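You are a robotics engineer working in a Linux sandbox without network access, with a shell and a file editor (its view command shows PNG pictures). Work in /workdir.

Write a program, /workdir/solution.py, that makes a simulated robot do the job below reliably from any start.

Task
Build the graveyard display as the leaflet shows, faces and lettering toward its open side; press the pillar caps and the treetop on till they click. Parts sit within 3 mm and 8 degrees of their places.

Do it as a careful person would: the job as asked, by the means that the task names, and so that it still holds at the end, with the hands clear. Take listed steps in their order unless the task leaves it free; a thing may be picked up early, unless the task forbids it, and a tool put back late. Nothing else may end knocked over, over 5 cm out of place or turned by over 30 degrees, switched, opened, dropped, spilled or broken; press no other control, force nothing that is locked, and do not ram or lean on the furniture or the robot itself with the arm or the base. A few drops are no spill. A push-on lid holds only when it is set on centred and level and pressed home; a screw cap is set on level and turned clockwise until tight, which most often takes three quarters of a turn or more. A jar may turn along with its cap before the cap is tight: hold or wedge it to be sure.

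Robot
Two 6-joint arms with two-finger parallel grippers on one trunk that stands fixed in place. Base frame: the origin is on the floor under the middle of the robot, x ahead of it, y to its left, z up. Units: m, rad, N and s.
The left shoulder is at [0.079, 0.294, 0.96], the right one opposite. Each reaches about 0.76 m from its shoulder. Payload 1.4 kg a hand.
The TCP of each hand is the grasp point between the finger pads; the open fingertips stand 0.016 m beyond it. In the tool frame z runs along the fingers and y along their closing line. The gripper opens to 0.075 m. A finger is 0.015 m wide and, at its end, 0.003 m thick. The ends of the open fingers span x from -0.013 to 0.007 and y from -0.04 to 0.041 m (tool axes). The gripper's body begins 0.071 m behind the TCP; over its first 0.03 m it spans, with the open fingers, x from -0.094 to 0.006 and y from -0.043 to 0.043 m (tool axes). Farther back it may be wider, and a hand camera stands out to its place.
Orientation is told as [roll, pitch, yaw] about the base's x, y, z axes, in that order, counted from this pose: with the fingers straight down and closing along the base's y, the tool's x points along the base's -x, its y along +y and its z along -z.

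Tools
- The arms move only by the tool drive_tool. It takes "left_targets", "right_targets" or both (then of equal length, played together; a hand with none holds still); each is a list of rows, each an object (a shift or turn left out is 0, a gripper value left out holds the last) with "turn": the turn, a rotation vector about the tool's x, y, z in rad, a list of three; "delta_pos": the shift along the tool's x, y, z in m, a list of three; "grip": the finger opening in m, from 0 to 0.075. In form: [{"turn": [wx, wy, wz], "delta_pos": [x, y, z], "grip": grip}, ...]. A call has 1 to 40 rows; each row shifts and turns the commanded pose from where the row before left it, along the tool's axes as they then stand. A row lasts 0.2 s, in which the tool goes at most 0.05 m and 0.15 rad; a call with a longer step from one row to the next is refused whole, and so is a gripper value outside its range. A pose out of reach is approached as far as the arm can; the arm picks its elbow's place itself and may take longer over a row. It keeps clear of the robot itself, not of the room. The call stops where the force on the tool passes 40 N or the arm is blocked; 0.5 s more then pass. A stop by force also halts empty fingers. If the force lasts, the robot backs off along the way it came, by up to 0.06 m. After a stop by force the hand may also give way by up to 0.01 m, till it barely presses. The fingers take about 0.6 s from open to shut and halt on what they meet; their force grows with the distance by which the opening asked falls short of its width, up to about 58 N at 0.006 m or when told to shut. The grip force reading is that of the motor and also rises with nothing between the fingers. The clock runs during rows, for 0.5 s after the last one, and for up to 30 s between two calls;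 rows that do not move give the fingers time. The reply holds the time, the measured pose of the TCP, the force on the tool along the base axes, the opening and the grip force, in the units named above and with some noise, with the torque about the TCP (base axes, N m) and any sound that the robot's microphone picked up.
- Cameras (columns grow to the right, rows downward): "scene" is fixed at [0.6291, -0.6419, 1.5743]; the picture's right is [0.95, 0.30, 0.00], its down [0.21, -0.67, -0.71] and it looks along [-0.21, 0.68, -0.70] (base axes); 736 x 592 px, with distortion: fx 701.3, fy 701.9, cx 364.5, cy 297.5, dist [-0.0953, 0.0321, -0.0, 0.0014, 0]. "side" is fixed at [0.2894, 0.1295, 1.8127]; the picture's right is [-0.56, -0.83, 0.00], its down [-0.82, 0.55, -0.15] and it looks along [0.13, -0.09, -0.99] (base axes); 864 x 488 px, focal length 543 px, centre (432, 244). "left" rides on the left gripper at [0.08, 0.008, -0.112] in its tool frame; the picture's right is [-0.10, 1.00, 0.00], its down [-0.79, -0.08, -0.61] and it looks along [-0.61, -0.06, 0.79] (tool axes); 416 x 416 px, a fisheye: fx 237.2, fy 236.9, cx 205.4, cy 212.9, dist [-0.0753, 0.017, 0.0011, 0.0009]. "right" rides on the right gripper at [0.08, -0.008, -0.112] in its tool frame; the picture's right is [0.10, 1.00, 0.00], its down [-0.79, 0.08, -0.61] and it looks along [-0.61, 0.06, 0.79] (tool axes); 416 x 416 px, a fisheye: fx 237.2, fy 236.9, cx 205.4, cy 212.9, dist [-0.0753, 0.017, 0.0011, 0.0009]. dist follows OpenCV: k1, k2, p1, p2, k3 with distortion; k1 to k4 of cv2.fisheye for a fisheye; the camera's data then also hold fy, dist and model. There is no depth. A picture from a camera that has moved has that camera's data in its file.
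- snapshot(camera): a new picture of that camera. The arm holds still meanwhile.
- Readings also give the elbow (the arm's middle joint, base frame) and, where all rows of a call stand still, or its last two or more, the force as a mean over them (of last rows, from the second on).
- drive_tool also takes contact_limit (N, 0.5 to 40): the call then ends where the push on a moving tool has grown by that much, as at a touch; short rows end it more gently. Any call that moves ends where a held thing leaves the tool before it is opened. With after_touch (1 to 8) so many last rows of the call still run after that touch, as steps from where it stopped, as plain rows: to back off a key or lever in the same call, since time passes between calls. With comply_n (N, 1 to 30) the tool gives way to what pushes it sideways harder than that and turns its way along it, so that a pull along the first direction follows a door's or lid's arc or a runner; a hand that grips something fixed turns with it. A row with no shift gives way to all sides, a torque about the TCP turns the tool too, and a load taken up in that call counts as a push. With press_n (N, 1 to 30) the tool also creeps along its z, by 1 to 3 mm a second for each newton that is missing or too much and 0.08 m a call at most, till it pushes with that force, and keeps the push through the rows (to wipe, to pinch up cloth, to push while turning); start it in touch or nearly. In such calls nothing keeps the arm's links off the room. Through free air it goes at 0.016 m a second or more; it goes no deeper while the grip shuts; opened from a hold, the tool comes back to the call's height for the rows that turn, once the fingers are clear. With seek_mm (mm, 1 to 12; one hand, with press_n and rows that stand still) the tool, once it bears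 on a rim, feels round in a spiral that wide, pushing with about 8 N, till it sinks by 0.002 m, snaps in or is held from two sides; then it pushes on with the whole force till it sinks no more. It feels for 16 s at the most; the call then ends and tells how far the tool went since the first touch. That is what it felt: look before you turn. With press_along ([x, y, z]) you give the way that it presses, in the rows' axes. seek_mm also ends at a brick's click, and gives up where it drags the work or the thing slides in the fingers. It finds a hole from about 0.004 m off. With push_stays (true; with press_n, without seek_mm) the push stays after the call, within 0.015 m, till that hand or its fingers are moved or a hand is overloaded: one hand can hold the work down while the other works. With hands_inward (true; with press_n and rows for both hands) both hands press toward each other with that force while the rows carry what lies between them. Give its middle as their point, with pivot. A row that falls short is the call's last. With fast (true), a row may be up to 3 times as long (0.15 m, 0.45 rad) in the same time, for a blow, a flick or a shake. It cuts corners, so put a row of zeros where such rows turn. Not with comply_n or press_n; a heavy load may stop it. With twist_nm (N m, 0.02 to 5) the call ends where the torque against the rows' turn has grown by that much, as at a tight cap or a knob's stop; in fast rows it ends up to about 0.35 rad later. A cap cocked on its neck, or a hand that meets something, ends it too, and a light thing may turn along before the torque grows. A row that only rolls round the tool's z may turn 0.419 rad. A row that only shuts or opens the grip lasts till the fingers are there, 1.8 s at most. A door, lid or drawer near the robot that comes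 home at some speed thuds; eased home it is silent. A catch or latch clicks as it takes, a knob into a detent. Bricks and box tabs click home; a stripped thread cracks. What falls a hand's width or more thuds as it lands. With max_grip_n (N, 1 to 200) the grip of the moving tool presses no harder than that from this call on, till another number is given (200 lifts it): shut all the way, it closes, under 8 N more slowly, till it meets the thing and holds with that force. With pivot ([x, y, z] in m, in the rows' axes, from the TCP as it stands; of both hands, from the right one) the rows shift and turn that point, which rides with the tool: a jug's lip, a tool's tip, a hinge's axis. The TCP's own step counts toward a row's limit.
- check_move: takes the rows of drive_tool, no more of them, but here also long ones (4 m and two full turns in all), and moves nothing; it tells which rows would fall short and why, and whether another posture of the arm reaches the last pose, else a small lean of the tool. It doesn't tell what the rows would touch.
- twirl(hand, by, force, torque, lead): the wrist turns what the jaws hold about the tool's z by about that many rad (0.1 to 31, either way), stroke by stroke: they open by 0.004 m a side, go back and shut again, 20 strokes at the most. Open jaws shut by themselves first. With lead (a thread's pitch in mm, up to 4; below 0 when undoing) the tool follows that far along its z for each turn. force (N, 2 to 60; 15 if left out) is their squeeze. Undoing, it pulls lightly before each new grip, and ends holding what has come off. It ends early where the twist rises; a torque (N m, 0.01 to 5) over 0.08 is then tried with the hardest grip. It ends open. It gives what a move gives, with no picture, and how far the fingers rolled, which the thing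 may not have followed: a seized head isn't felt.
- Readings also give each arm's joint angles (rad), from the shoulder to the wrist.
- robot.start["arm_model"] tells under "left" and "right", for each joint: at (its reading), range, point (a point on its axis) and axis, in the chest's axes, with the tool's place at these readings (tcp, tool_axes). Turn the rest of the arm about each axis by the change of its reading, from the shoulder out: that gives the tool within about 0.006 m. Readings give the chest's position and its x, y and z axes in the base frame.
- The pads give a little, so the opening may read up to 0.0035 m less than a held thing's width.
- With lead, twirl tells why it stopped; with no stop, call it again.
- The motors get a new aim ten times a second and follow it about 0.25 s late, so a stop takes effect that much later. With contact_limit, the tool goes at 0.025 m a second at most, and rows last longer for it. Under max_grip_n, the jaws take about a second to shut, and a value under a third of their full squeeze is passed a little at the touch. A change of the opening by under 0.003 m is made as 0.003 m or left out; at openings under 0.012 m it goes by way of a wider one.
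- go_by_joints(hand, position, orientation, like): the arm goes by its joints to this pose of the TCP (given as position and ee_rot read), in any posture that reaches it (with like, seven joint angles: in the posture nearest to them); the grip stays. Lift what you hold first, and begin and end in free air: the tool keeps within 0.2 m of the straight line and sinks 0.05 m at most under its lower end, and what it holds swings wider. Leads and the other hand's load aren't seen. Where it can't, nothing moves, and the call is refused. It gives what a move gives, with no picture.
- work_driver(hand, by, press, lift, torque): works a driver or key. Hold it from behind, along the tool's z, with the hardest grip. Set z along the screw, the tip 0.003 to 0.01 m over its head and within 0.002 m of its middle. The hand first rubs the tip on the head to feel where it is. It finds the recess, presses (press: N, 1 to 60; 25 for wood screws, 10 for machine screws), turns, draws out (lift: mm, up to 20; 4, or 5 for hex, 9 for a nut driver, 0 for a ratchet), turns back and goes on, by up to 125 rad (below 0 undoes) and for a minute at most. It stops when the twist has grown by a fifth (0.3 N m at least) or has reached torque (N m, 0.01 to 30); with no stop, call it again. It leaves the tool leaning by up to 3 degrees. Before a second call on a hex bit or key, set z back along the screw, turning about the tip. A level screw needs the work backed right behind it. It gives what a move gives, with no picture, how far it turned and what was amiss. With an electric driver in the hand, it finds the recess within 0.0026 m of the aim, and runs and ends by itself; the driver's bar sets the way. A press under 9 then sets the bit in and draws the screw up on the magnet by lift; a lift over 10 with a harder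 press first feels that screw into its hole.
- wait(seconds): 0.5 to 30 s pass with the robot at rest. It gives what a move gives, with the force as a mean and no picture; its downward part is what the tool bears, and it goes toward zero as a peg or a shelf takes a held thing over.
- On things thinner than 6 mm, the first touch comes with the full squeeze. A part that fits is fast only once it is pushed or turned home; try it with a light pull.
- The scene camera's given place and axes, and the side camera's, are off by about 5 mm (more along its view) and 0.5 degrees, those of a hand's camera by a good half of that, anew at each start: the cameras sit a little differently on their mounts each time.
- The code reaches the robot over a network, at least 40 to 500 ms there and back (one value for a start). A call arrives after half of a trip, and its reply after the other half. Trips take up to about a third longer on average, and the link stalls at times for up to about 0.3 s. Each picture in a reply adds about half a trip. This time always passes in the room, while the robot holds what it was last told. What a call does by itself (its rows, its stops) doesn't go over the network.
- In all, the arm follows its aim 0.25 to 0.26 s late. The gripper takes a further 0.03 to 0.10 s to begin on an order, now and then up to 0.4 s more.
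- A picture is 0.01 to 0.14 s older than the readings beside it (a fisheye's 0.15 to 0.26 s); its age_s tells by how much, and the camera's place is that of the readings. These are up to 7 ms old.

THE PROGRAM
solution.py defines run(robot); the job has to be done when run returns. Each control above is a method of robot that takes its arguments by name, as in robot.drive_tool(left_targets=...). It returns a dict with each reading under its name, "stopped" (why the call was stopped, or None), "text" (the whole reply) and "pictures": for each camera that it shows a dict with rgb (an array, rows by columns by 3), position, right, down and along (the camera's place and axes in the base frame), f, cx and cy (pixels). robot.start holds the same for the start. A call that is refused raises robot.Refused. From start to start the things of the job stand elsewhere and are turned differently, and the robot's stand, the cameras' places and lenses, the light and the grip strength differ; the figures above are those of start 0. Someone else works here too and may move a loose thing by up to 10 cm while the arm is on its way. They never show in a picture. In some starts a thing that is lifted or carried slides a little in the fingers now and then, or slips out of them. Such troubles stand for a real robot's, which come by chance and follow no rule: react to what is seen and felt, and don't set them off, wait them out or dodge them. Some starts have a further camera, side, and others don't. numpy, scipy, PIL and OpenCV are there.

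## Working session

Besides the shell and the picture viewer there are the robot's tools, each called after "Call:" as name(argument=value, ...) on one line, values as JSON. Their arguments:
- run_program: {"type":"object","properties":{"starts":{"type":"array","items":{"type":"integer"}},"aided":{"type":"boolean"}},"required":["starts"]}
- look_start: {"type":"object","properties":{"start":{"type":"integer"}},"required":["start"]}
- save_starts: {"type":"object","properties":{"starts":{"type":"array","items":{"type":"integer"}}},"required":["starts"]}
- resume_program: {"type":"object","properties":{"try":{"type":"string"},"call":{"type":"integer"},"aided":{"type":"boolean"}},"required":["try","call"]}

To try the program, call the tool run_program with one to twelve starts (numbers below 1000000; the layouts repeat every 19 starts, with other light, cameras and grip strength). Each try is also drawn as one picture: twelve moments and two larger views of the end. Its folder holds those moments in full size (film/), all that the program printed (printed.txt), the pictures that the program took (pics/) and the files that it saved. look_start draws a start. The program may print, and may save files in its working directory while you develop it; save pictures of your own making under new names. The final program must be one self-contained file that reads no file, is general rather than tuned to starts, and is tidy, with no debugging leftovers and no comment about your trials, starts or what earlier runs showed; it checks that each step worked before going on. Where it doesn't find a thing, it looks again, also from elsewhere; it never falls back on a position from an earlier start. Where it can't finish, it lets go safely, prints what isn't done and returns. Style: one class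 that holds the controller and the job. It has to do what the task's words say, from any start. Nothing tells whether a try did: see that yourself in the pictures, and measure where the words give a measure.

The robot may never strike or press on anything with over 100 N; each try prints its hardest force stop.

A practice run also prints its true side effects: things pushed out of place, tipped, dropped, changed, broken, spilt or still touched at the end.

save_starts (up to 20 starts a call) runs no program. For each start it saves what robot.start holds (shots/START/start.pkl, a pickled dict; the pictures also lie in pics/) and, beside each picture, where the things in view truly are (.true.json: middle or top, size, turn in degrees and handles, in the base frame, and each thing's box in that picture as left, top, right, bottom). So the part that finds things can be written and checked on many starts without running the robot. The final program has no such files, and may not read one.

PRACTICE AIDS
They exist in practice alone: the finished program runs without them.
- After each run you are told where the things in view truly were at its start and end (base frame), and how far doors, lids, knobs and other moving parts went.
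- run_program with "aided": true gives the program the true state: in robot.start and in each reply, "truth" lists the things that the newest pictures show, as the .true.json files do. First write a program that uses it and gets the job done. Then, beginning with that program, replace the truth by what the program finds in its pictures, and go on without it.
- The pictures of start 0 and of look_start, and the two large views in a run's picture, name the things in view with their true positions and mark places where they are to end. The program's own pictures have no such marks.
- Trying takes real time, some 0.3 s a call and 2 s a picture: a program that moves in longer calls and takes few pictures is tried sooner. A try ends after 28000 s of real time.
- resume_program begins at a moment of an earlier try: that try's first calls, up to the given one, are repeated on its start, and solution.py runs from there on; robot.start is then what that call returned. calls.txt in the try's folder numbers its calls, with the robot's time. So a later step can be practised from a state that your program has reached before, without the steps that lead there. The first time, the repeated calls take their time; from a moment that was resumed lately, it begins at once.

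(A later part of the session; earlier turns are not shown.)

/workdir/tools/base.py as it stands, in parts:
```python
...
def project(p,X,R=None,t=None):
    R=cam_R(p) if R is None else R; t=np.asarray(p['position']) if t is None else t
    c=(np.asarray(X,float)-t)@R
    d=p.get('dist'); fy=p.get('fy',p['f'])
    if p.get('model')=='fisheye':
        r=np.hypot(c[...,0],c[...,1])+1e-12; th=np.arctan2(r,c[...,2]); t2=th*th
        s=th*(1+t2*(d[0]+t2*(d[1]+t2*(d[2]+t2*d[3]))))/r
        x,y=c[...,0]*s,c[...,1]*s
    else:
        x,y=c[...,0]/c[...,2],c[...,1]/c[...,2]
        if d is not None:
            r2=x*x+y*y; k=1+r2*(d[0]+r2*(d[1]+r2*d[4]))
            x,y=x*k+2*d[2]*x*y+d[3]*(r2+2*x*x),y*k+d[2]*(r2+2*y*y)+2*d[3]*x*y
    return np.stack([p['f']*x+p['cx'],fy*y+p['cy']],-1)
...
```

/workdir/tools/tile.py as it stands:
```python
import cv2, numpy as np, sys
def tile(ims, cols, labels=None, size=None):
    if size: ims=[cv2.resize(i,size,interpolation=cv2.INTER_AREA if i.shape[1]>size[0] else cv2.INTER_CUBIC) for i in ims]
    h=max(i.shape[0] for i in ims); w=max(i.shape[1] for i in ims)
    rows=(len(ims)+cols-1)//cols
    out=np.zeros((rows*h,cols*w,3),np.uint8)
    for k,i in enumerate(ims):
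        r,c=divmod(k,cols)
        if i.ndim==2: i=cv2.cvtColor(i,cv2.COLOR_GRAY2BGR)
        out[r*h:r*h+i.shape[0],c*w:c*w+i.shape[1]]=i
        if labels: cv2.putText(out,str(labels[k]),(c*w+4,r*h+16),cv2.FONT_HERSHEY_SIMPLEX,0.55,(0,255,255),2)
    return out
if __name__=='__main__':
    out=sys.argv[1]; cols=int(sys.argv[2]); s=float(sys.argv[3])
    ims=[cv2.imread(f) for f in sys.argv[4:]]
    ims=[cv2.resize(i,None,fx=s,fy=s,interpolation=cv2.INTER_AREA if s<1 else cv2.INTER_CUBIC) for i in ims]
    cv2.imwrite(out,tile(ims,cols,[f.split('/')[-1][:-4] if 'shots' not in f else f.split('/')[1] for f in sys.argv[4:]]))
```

View /workdir/tmp/a.png

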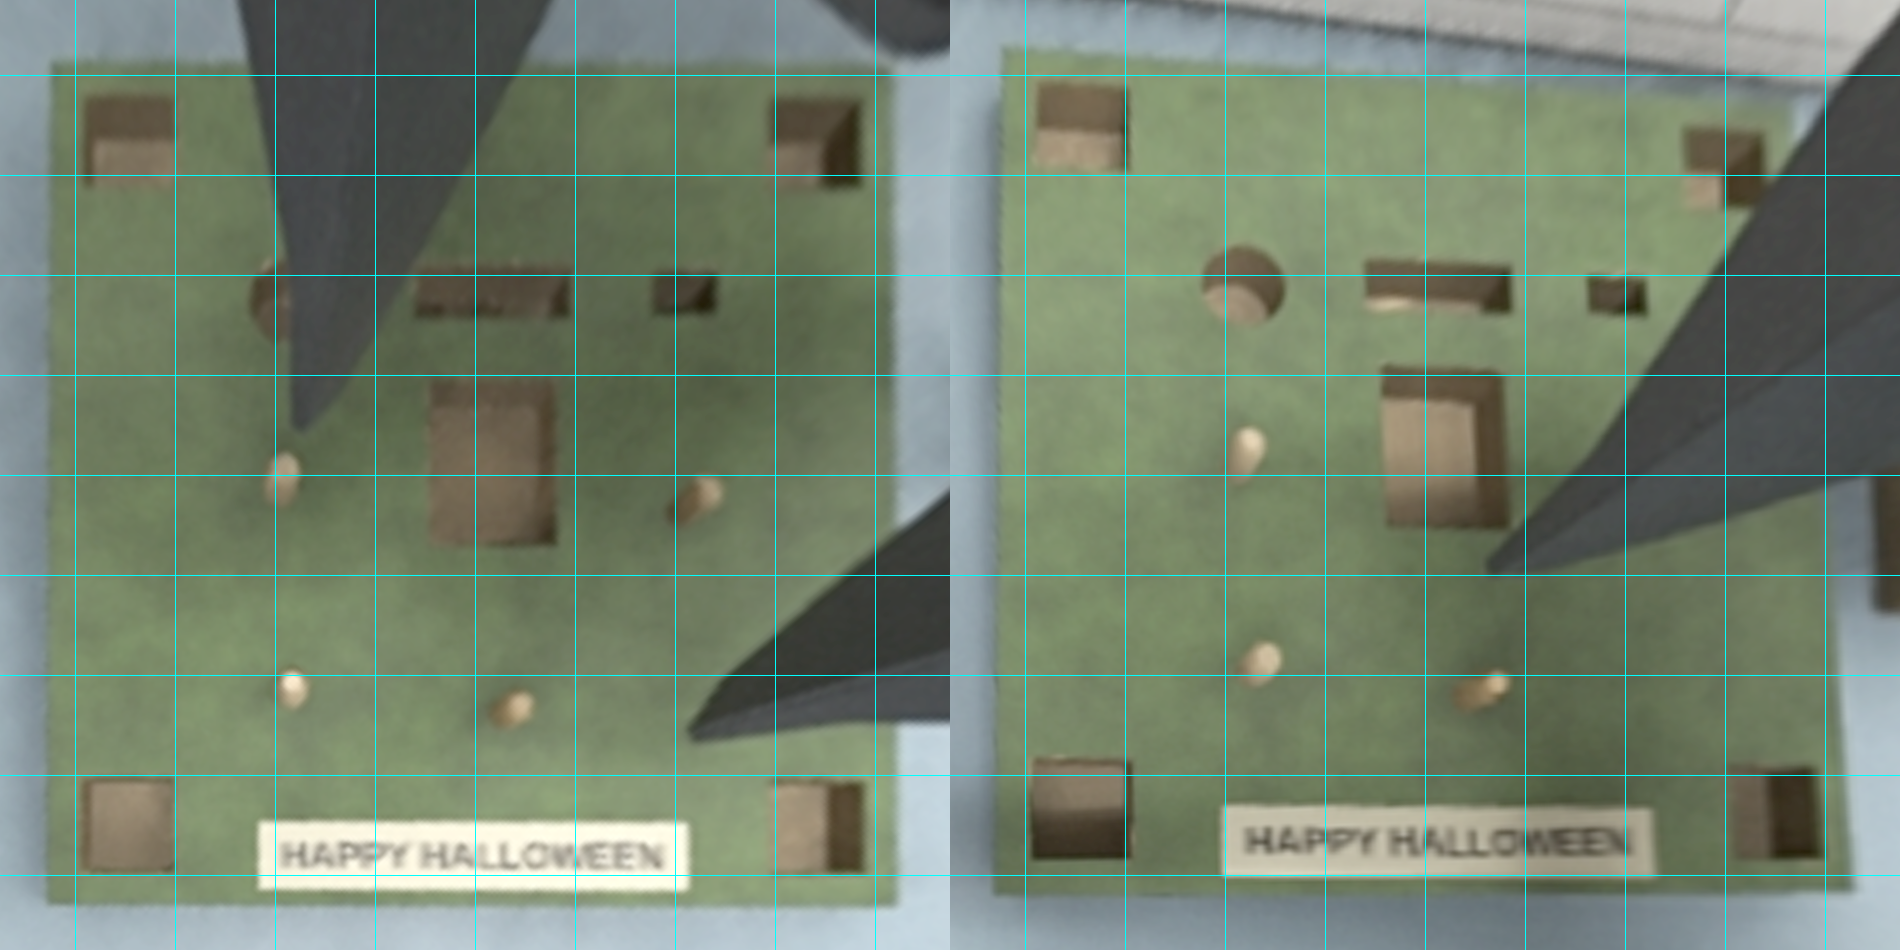

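```bash
mkdir -p /workdir/src; cd /workdir; cat > src/a_geometry.py <<'EOF'
import time
from types import SimpleNamespace as Record

import cv2
import numpy as np
from scipy.spatial import ConvexHull
from scipy.spatial.transform import Rotation

cv2.setNumThreads(1)
MM = 0.001
DEG = np.pi / 180
UP = np.array([0.0, 0.0, 1.0])


# ---------------------------------------------------------------- rigid motions

def turn(vector):
    return cv2.Rodrigues(np.asarray(vector, float))[0]


def turn_vector(matrix):
    return Rotation.from_matrix(matrix).as_rotvec()


def rot_x(a):
    c, s = np.cos(a), np.sin(a)
    return np.array([[1, 0, 0], [0, c, -s], [0, s, c]])


def rot_y(a):
    c, s = np.cos(a), np.sin(a)
    return np.array([[c, 0, s], [0, 1, 0], [-s, 0, c]])


def rot_z(a):
    c, s = np.cos(a), np.sin(a)
    return np.array([[c, -s, 0], [s, c, 0], [0, 0, 1]])


def pose(position=(0, 0, 0), rotation=None):
    out = np.eye(4)
    out[:3, 3] = position
    if rotation is not None:
        out[:3, :3] = rotation
    return out


def inverse(a):
    return pose(-a[:3, :3].T @ a[:3, 3], a[:3, :3].T)


def apply(a, points):
    return np.asarray(points) @ a[:3, :3].T + a[:3, 3]


def nudged(a, step):
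    """The pose shifted by step[:3] and turned about its own origin by step[3:], in outer axes."""
    return pose(a[:3, 3] + step[:3], turn(step[3:]) @ a[:3, :3])


def difference(a, b):
    """The step that nudges b into a."""
    return np.r_[a[:3, 3] - b[:3, 3], turn_vector(a[:3, :3] @ b[:3, :3].T)]


def shifted(a, shift):
    return pose(a[:3, 3] + shift, a[:3, :3])


def skew(v):
    return np.array([[0, -v[2], v[1]], [v[2], 0, -v[0]], [-v[1], v[0], 0]])


def norm(v):
    return float(np.linalg.norm(v))


def wrap(angle, period=2 * np.pi):
    return (angle + period / 2) % period - period / 2


def yaw_of(a):
    return np.arctan2(a[1, 0] - a[0, 1], a[0, 0] + a[1, 1])


def lean_of(a):
    return np.arccos(np.clip(a[2, 2], -1, 1))


EOF
cat > src/c_vision.py <<'EOF'
# ---------------------------------------------------------------- cameras

SUBPIXELS = np.array([[0.125, -0.375], [0.375, 0.125], [-0.125, 0.375], [-0.375, -0.125]])


def to_pixels(lens, points):
    """Pixels of points given in the camera's frame."""
    x, y, z = np.moveaxis(np.asarray(points, float), -1, 0)
    k = lens.dist
    if lens.fisheye:
        radius = np.hypot(x, y) + 1e-12
        angle = np.minimum(np.arctan2(radius, z), 1.7)
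        a2 = angle * angle
        scale = angle * (1 + a2 * (k[0] + a2 * (k[1] + a2 * (k[2] + a2 * k[3])))) / radius
        x, y = x * scale, y * scale
    else:
        z = np.maximum(z, 1e-3)
        x, y = x / z, y / z
        r2 = np.minimum(x * x + y * y, 1.5)
        scale = 1 + r2 * (k[0] + r2 * (k[1] + r2 * k[4]))
        x, y = (x * scale + 2 * k[2] * x * y + k[3] * (r2 + 2 * x * x),
                y * scale + 2 * k[3] * x * y + k[2] * (r2 + 2 * y * y))
    return np.stack([lens.fx * x + lens.cx, lens.fy * y + lens.cy], -1)


def to_rays(lens, pixels):
    """Unit rays, in the camera's frame, through pixels."""
    pixels = np.asarray(pixels, float)
    x, y = (pixels[..., 0] - lens.cx) / lens.fx, (pixels[..., 1] - lens.cy) / lens.fy
    k = lens.dist
    if lens.fisheye:
        radius = np.hypot(x, y) + 1e-12
        angle = radius
        for _ in range(8):
            a2 = angle * angle
            angle = radius / (1 + a2 * (k[0] + a2 * (k[1] + a2 * (k[2] + a2 * k[3]))))
        return np.stack([np.sin(angle) * x / radius, np.sin(angle) * y / radius, np.cos(angle)], -1)
    a, b = x, y
    for _ in range(6):
        r2 = a * a + b * b
        scale = 1 + r2 * (k[0] + r2 * (k[1] + r2 * k[4]))
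        a, b = ((x - 2 * k[2] * a * b - k[3] * (r2 + 2 * a * a)) / scale,
                (y - 2 * k[3] * a * b - k[2] * (r2 + 2 * b * b)) / scale)
    rays = np.stack([a, b, np.ones_like(a)], -1)
    return rays / np.linalg.norm(rays, axis=-1, keepdims=True)


def make_lens(picture):
    height, width = picture["rgb"].shape[:2]
    dist = picture.get("dist")
    lens = Record(fx=picture["f"], fy=picture.get("fy", picture["f"]), cx=picture["cx"], cy=picture["cy"],
                  dist=np.zeros(5) if dist is None else np.r_[dist, 0.0], width=width, height=height,
                  fisheye=picture.get("model") == "fisheye", blur=0.9)
    grid = np.stack(np.meshgrid(np.arange(width), np.arange(height)), -1)
    lens.centre_rays = to_rays(lens, grid).astype(np.float32)
    lens.rays = np.empty((3, 4, height, width), np.float32)
    for i, offset in enumerate(SUBPIXELS):
        lens.rays[:, i] = np.moveaxis(to_rays(lens, grid + offset), -1, 0)
    along_u, along_v = np.gradient(lens.centre_rays, axis=1), np.gradient(lens.centre_rays, axis=0)
    area = np.sum(np.cross(along_u, along_v) * lens.centre_rays, -1, keepdims=True)
    lens.du = np.cross(along_v, lens.centre_rays) / area
    lens.dv = np.cross(lens.centre_rays, along_u) / area
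    lens.usable = np.ones((height, width), bool)
    if lens.fisheye:
        lens.usable = np.hypot(grid[..., 0] - lens.cx, grid[..., 1] - lens.cy) < 0.555 * width
    return lens


def given_pose(picture):
    u, _, vt = np.linalg.svd(np.array([picture["right"], picture["down"], picture["along"]], float).T)
    return pose(picture["position"], u @ vt)


def pixel_box(lens, points, margin, within=None):
    """Left, top, right and bottom of the pixels that points in the camera's frame cover, or None."""
    pixels = to_pixels(lens, points)
    within = within or (0, 0, lens.width, lens.height)
    low, high = pixels.min(0) - margin, pixels.max(0) + margin + 1
    box = (max(int(low[0]), within[0]), max(int(low[1]), within[1]),
           min(int(high[0]), within[2]), min(int(high[1]), within[3]))
    return box if box[2] > box[0] and box[3] > box[1] and points[:, 2].max() > 0.01 else None


# ---------------------------------------------------------------- drawing models

def pierce(part, place, rays):
    """Nearness (1 / distance) at which rays enter and leave a convex solid; low bits hold the face."""
    normals = part.normals @ place[:3, :3].T
    gaps = part.offsets + normals @ place[:3, 3]
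    gaps[np.abs(gaps) < 1e-7] = 1e-7
    order = np.argsort(gaps > 0, kind="stable").astype(np.int32)
    facing = int(np.sum(gaps < 0))
    nearness = (normals / gaps[:, None])[order].astype(np.float32) @ rays.reshape(3, -1)
    bits = nearness.view(np.int32)
    bits &= ~255
    bits |= order[:, None]
    shape = rays.shape[1:]
    enter = bits[:facing].min(0) if facing else np.zeros(bits.shape[1], np.int32)
    return enter.reshape(shape), np.maximum(bits[facing:].max(0), 0).reshape(shape)


def draw(lens, bodies, box, fine=True):
    """Nearness and face number (0 for none) that each subpixel in the box sees of the bodies."""
    samples = slice(0, 4 if fine else 1)
    size = (samples.stop, box[3] - box[1], box[2] - box[0])
    nearest, faces = np.zeros(size, np.int32), np.zeros(size, np.int32)
    first = 1
    for body in bodies:
        shape, place = body.shape, body.place
        if pixel_box(lens, apply(place, shape.frame), 3, box):
            for part in shape.solids:
                own = pixel_box(lens, apply(place, part.outline), 1.5, box)
                if not own:
                    continue
                enter, leave = pierce(part, place, lens.rays[:, samples, own[1]:own[3], own[0]:own[2]])
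                face = (enter & 255) + (first + part.first)
                for hole in part.holes:
                    cut = pixel_box(lens, apply(place, hole.outline), 1.5, own)
                    if cut:
                        start, end = pierce(hole, place, lens.rays[:, samples, cut[1]:cut[3], cut[0]:cut[2]])
                        area = np.s_[:, cut[1] - own[1]:cut[3] - own[1], cut[0] - own[0]:cut[2] - own[0]]
                        through = (start >= enter[area]) & (end < enter[area])
                        np.copyto(enter[area], end, where=through)
                        np.copyto(face[area], (end & 255) + (first + hole.first), where=through)
                area = np.s_[:, own[1] - box[1]:own[3] - box[1], own[0] - box[0]:own[2] - box[0]]
                seen = (enter > leave) & (enter > nearest[area])
                np.copyto(nearest[area], enter, where=seen)
                np.copyto(faces[area], face, where=seen)
        first += len(shape.normals)
    return nearest.view(np.float32), faces


def blurred(image, sigma):
    return cv2.GaussianBlur(image, (0, 0), sigma, borderType=cv2.BORDER_REPLICATE)


def smoothed(image, sigma):
    size = 2 * int(1.2 * sigma) + 1
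    for _ in range(2):
        image = cv2.blur(image, (size, size), borderType=cv2.BORDER_REPLICATE)
    return image


def make_palette(bodies, view):
    """Starting colours of all faces: paint, lit from above, in the camera's cast."""
    up = view.pose[2, :3]
    owner = np.concatenate([[0]] + [np.full(len(b.shape.normals), i + 1) for i, b in enumerate(bodies)])
    paint = np.concatenate([[0]] + [b.shape.paints for b in bodies])
    rise = np.concatenate([[1.0]] + [b.shape.normals @ (b.place[:3, :3].T @ up) for b in bodies])
    return Record(owner=owner, group=owner * len(PAINTS) + paint, count=len(bodies) + 1,
                  base=(PAINT_COLOURS[paint] * view.cast * (0.72 + 0.28 * rise[:, None])).astype(np.float32),
                  shade=np.zeros(len(owner)), tint=np.zeros(((len(bodies) + 1) * len(PAINTS), 3)), light=None)


def imitate(image, usable, faces, palette, sigma, reach, rounds, freedom=1.0):
    """Paint the drawn faces so that they look like the image. Returns the painting and pixel weights.

    Faces get their own brightness, paints their own tint, every body a smooth field of light, and
    the background a smooth field of colour."""
    count, (height, width) = palette.count, faces.shape[1:]
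    owners = palette.owner[faces]
    present = np.flatnonzero(np.bincount(owners.ravel(), minlength=count))
    cover = {k: (owners == k).mean(0, dtype=np.float32) for k in present}
    spread = {k: blurred(cover[k], sigma) for k in present}
    lookup = owners * (height * width) + np.arange(height * width).reshape(height, width)
    scale = 3.0 + 0.05 * blurred(image, 2.0).sum(-1) / 3
    fresh = palette.light is None
    if fresh:
        palette.light = np.ones((count, height, width), np.float32)
        pure = (spread[0] ** 6 if 0 in spread else 0) * usable + np.float32(1e-6)
        wide = smoothed(image * pure[..., None], 3 * reach) / smoothed(pure, 3 * reach)[..., None]
        palette.ground = ((smoothed(image * pure[..., None], reach) + 0.02 * wide)
                          / (smoothed(pure, reach) + 0.02)[..., None])
    for step in range(rounds + 1):
        colours = palette.base * np.exp(palette.shade[:, None] + palette.tint[palette.group]).astype(np.float32)
        colours[0] = 0
        light = palette.light.ravel()[lookup]
        painting = (colours.take(faces, 0) * light[..., None]).mean(0)
        if 0 in cover:
            painting += cover[0][..., None] * palette.ground
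        painting = blurred(painting, sigma)
        error = image - painting
        misfit = np.einsum("ijk,ijk->ij", error, error) / (3 * scale * scale)
        weight = usable / (1 + misfit / (40.0 if fresh and step < 2 else 6.0))
        if step == rounds:
            return Record(painting=painting, error=error, weight=weight / (scale * scale), misfit=misfit,
                          spread=spread)
        bright = painting.sum(-1) + 12
        ratio = np.clip(error.sum(-1) / bright, -0.7, 1.0)
        if 0 in cover:
            share = weight * spread[0] ** 2
            palette.ground += (smoothed(error * share[..., None], reach)
                               / (smoothed(share, reach) + 0.02)[..., None])
        for k in present[present > 0]:
            share = weight * spread[k] ** 2
            if fresh and step == 0:
                change = np.sum(share * ratio * bright) / (np.sum(share * bright) + 1)
            else:
                change = 0.6 * smoothed(share * ratio, reach) / (smoothed(share, reach) + 0.05)
            palette.light[k] *= 1 + change
        if fresh and step == 0:
            continue
        seen, group = faces[0].ravel(), palette.group[faces[0]].ravel()
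        share = (weight * bright / bright.mean()).ravel()
        stiff = 3.0 / freedom
        palette.shade += 0.6 * ((np.bincount(seen, share * ratio.ravel(), len(colours)) - stiff * palette.shade)
                                / (np.bincount(seen, share, len(colours)) + stiff))
        hue = ((error - ratio[..., None] * painting) * (3 / bright[..., None])).reshape(-1, 3)
        total = np.bincount(group, share, len(palette.tint))
        stiff = (5.0 + 0.15 * total) / freedom
        for c in range(3):
            palette.tint[:, c] += ((np.bincount(group, share * hue[:, c], len(total)) - stiff * palette.tint[:, c])
                                   / (total + stiff))


def pose_equations(lens, box, nearness, faces, palette, copy, index, origin):
    """Normal equations for the nudge of one body that makes the painting more like the image."""
    kernel = np.ones((5, 5), np.uint8)
    own = palette.owner[faces] == index + 1
    mine = cv2.dilate(np.where(own, nearness, 0).max(0), kernel)
    others = cv2.dilate(np.where(own, 0, nearness).max(0), kernel)
    slope_u = cv2.Sobel(copy.painting, cv2.CV_32F, 1, 0, ksize=1, scale=0.5, borderType=cv2.BORDER_REPLICATE)
    slope_v = cv2.Sobel(copy.painting, cv2.CV_32F, 0, 1, ksize=1, scale=0.5, borderType=cv2.BORDER_REPLICATE)
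    sharp = np.einsum("ijk,ijk->ij", slope_u, slope_u) + np.einsum("ijk,ijk->ij", slope_v, slope_v)
    rows, columns = np.nonzero((mine > 0) & (mine >= others) & (sharp * copy.weight > 0.05))
    at = (rows + box[1], columns + box[0])
    near = mine[rows, columns, None]
    arm = lens.centre_rays[at] / near - origin
    pull = -(slope_u[rows, columns, :, None] * lens.du[at][:, None]
             + slope_v[rows, columns, :, None] * lens.dv[at][:, None]) * near[..., None]
    jacobian = np.concatenate([pull, np.cross(arm[:, None], pull)], -1).reshape(-1, 6)
    weighted = jacobian * np.repeat(copy.weight[rows, columns], 3)[:, None]
    return weighted.T @ jacobian, weighted.T @ copy.error[rows, columns].ravel()


def match(view, bodies, box, levels):
    """Nudge the bodies that have a prior (mean pose and information) until their drawing fits the view.

    levels lists the extra blur of each round, in pixels. Each such body gets its evidence."""
    lens = view.lens
    area = np.s_[box[1]:box[3], box[0]:box[2]]
    sharp = view.image[area]
    usable = view.usable[area].astype(np.float32)
    palette = make_palette(bodies, view)
    for extra in levels:
        image = blurred(sharp, extra) if extra else sharp
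        nearness, faces = draw(lens, bodies, box, fine=extra < 1.2)
        copy = imitate(image, usable, faces, palette, np.hypot(lens.blur, extra), 3.0 + 3 * extra,
                       3 if palette.light is None else 1, freedom=1 / (1 + extra * extra))
        for index, body in enumerate(bodies):
            if body.prior is None:
                continue
            normal, pull = pose_equations(lens, box, nearness, faces, palette, copy, index, body.place[:3, 3])
            trust = 0.05 / (1 + extra)
            body.evidence = Record(place=body.place, information=0.7 * trust * normal, pull=trust * pull)
            mean, information = body.prior
            step = np.linalg.solve(body.evidence.information + information,
                                   body.evidence.pull + information @ difference(mean, body.place))
            limit = (1.5 + 1.5 * extra) * norm(body.place[:3, 3]) / lens.fx
            moved = norm(np.cross(step[:3], body.place[:3, 3])) / norm(body.place[:3, 3])
            body.place = nudged(body.place, step * min(1.0, limit / (moved + 0.5 * body.shape.radius * norm(step[3:]) + 1e-9)))
    copy.faces, copy.palette, copy.box = faces, palette, box
    return copy


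EOF
cat > src/b_shapes.py <<'EOF'
# ---------------------------------------------------------------- models (sizes in mm)

PAINTS = {
    "table": (150, 178, 196), "grass": (88, 112, 62), "bare": (140, 110, 78), "peg": (190, 160, 120),
    "label": (215, 210, 185), "stone": (135, 135, 138), "groove": (70, 70, 72), "ink": (45, 45, 48),
    "iron": (32, 32, 32), "bark": (72, 58, 50), "soil": (48, 42, 36), "moss": (45, 62, 32),
    "orange": (225, 115, 40), "yellow": (205, 190, 50), "stalk": (70, 68, 40), "white": (210, 210, 210),
    "hair": (160, 48, 45), "dress": (62, 42, 98), "wood": (200, 165, 115), "hand": (52, 52, 54),
}
PAINT_COLOURS = np.array(list(PAINTS.values()), float)


def solid(points, paint, holes=()):
    """The convex hull of points, less the solids in holes."""
    points = np.asarray(points, float) * MM
    hull = ConvexHull(points)
    planes = hull.equations[np.sort(np.unique(np.round(hull.equations, 5), axis=0, return_index=True)[1])]
    corners = points[hull.vertices]
    outline = corners
    if np.ptp(points, axis=0).max() > 40 * MM and len(corners) <= 16:
        outline = np.concatenate([(corners[:, None] * k + corners * (1 - k)).reshape(-1, 3) for k in (0.25, 0.5)])
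    return Record(normals=planes[:, :3], offsets=-planes[:, 3], corners=corners, outline=outline,
                  paint=list(PAINTS).index(paint), holes=holes)


def block(x, y, width, depth, low, high):
    return [(x + i * width / 2, y + j * depth / 2, z) for i in (-1, 1) for j in (-1, 1) for z in (low, high)]


def lathe(profile, x=0.0, y=0.0, sides=20):
    """Points of a body of revolution about z, from (radius, height) pairs."""
    angles = (np.arange(sides) + 0.5) * 2 * np.pi / sides
    grow = 2 / (1 + np.cos(np.pi / sides))
    return [(x + grow * r * np.cos(a), y + grow * r * np.sin(a), z) for r, z in profile for a in angles]


def egg(centre, radii, sides=12):
    rings = (np.arange(sides // 2) + 0.5) * 2 * np.pi / sides
    return np.array(lathe(zip(np.sin(rings), np.cos(rings)), sides=sides)) * np.multiply(radii, 1.02) + centre


def limb(start, end, start_radius, end_radius, sides=8):
    axis = np.subtract(end, start)
    onto = Rotation.align_vectors([axis], [UP])[0].as_matrix()
    profile = [(0.6 * start_radius, -0.6 * start_radius), (start_radius, 0), (end_radius, norm(axis)),
               (0.6 * end_radius, norm(axis) + 0.6 * end_radius)]
    return np.array(lathe(profile, sides=sides)) @ onto.T + start


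def model(solids):
    """Solids gathered into one shape, with tables over all their faces."""
    normals, paints = [], []
    for part in solids:
        for piece, sign in [(part, 1)] + [(hole, -1) for hole in part.holes]:
            piece.first = len(paints)
            normals.append(sign * piece.normals)
            paints += [piece.paint] * len(piece.normals)
    corners = np.concatenate([part.corners for part in solids])
    low, high = corners.min(0), corners.max(0)
    steps = np.linspace(0, 1, 5 if norm(high - low) > 0.1 else 2)
    frame = low + (high - low) * np.stack(np.meshgrid(steps, steps, steps), -1).reshape(-1, 3)
    return Record(solids=solids, normals=np.concatenate(normals), paints=np.array(paints), low=low, high=high,
                  frame=frame, corners=corners, radius=norm(high - low) / 2, middle=(low + high) / 2)


EOF
cat > tools/lab.py <<'EOF'
import os; os.environ['OPENBLAS_NUM_THREADS']='1'
import sys,pickle,glob; sys.path.insert(0,'/workdir/tools')
from tile import tile
for _f in sorted(glob.glob('/workdir/src/[a-d]_*.py')): exec(compile(open(_f).read(),_f,'exec'))
np.set_printoptions(precision=2,suppress=True,linewidth=170)
_lens={}; _logs={}
def log(name):
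    if name not in _logs: _logs[name]=pickle.load(open(glob.glob(f'/workdir/runs/{name}*/log.pkl')[0],'rb'))
    return _logs[name]
def mkview(p,cam=None):
    k=(p['f'],p['cx'],p['cy'])
    if k not in _lens: _lens[k]=make_lens(p)
    lens=_lens[k]; im=p['rgb'].astype(np.float32)
    return Record(lens=lens,image=im,usable=lens.usable.copy(),pose=given_pose(p),cast=np.ones(3),cam=cam)
def getview(name,i):
    L=log(name); c,p=list(L[i][2]['pictures'].items())[0]; v=mkview(p,c)
    j=i
    while 'left_position' not in L[j][2]: j-=1
    v.reply=L[j][2]; v.truth=L[i][2].get('truth'); v.id=(name,i)
    if isinstance(v.truth,dict): v.truth=v.truth['things']
    return v
def show(im,s=4,g=0.7):
    im=(255*(np.clip(im,0,255)/255.)**g).astype(np.uint8)[::-1,::-1,::-1]
    return cv2.resize(im,None,fx=s,fy=s,interpolation=cv2.INTER_CUBIC if s>=1 else cv2.INTER_AREA)
def trio(v,c,s=3):
    b=c.box; return np.hstack([show(v.image[b[1]:b[3],b[0]:b[2]],s),show(c.painting,s),show(128+3*c.error*v.usable[b[1]:b[3],b[0]:b[2],None],s,1)])
def prior(place,sp,sr): return place,np.diag([sp**-2.]*3+[sr**-2.]*3)
def body(shape,place,pr=None): return Record(shape=shape,place=place,prior=pr)
EOF
cat > tmp/hand.py <<'EOF'
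exec(open('/workdir/tools/lab.py').read())
ims=[]
for name,i in [('004',7),('010',61),('010',64)]:
    v=getview(name,i); im=cv2.resize((255*(v.image/255)**0.5).astype(np.uint8)[::-1,::-1,::-1][20:260,40:380],None,fx=2.8,fy=2.8,interpolation=cv2.INTER_CUBIC)
    ims.append(im)
v=getview('010',60); ims.append(cv2.resize((255*(v.image/255)**0.5).astype(np.uint8)[::-1,::-1,::-1][70:250,130:380],None,fx=3.7,fy=3.7,interpolation=cv2.INTER_CUBIC))
cv2.imwrite('tmp/a.png',tile(ims,2))
EOF
python3 tmp/hand.py
```

```text
(no output)
```

View /workdir/tmp/a.png

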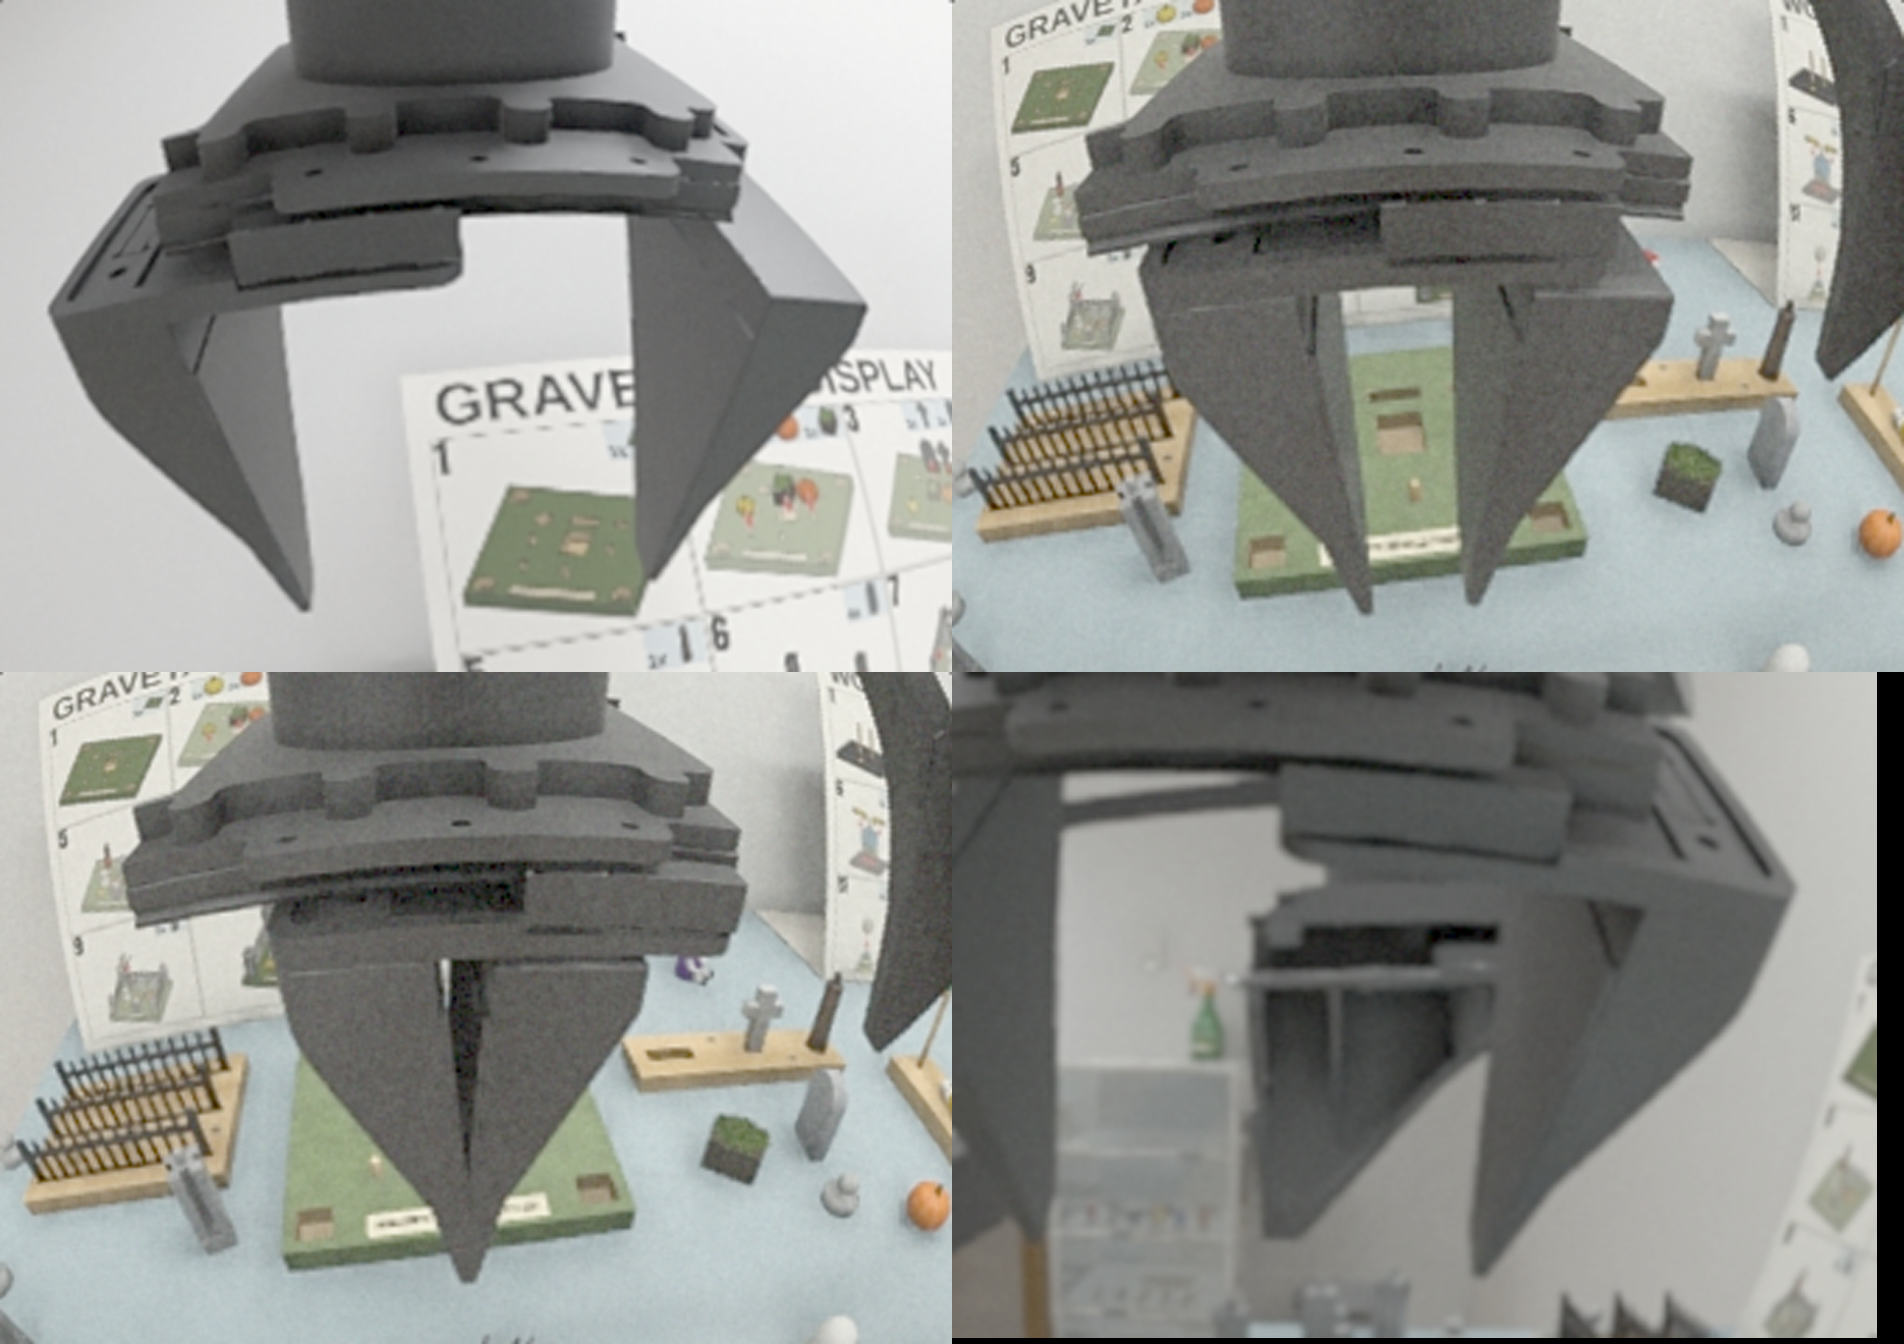

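```bash
cd /workdir && ls -la . src tools tmp runs
```

```text
.:
total 52
drwxr-xr-x  9 agent agent 4096 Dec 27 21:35 .
drwxr-xr-x 22 root  root  4096 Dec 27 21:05 ..
drwxr-xr-x  2 agent agent 4096 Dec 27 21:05 pics
drwxr-xr-x 11 agent agent 4096 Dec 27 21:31 runs
drwxr-xr-x 29 agent agent 4096 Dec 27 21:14 shots
-rw-r--r--  1 agent agent 9896 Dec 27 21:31 solution.py
drwxr-xr-x  2 agent agent 4096 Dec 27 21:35 src
drwxr-xr-x  3 agent agent 4096 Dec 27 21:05 start0
drwxr-xr-x  2 agent agent 4096 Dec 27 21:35 tmp
drwxr-xr-x  2 agent agent 4096 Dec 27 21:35 tools

runs:
total 44
drwxr-xr-x 11 agent agent 4096 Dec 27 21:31 .
drwxr-xr-x  9 agent agent 4096 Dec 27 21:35 ..
drwxr-xr-x  3 agent agent 4096 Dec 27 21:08 002_start1
drwxr-xr-x  4 agent agent 4096 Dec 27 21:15 004_start13
drwxr-xr-x  4 agent agent 4096 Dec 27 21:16 005_start13
drwxr-xr-x  4 agent agent 4096 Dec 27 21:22 006_start13
drwxr-xr-x  4 agent agent 4096 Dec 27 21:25 007_start13
drwxr-xr-x  4 agent agent 4096 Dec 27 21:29 008_start12
drwxr-xr-x  4 agent agent 4096 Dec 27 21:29 008_start13
drwxr-xr-x  4 agent agent 4096 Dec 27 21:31 009_start0
drwxr-xr-x  4 agent agent 4096 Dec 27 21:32 010_start0

src:
total 32
drwxr-xr-x 2 agent agent  4096 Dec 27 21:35 .
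drwxr-xr-x 9 agent agent  4096 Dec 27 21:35 ..
-rw-r--r-- 1 agent agent  1892 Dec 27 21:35 a_geometry.py
-rw-r--r-- 1 agent agent  3286 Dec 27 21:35 b_shapes.py
-rw-r--r-- 1 agent agent 13990 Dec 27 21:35 c_vision.py

tmp:
total 5168
drwxr-xr-x 2 agent agent    4096 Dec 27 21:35 .
drwxr-xr-x 9 agent agent    4096 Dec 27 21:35 ..
-rw-r--r-- 1 agent agent 2643945 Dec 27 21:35 a.png
-rw-r--r-- 1 agent agent 2617887 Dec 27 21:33 b.png
-rw-r--r-- 1 agent agent     989 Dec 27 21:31 e1.py
-rw-r--r-- 1 agent agent     483 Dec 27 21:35 hand.py
-rw-r--r-- 1 agent agent    1499 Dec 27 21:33 rect.py
-rw-r--r-- 1 agent agent    1096 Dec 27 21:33 v.py

tools:
total 32
drwxr-xr-x 2 agent agent 4096 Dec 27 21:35 .
drwxr-xr-x 9 agent agent 4096 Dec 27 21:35 ..
-rw-r--r-- 1 agent agent 8907 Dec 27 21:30 base.py
-rw-r--r-- 1 agent agent 1512 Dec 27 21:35 lab.py
-rwxr-xr-x 1 agent agent   65 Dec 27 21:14 mk.sh
-rw-r--r-- 1 agent agent 1005 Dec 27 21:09 tile.py
```

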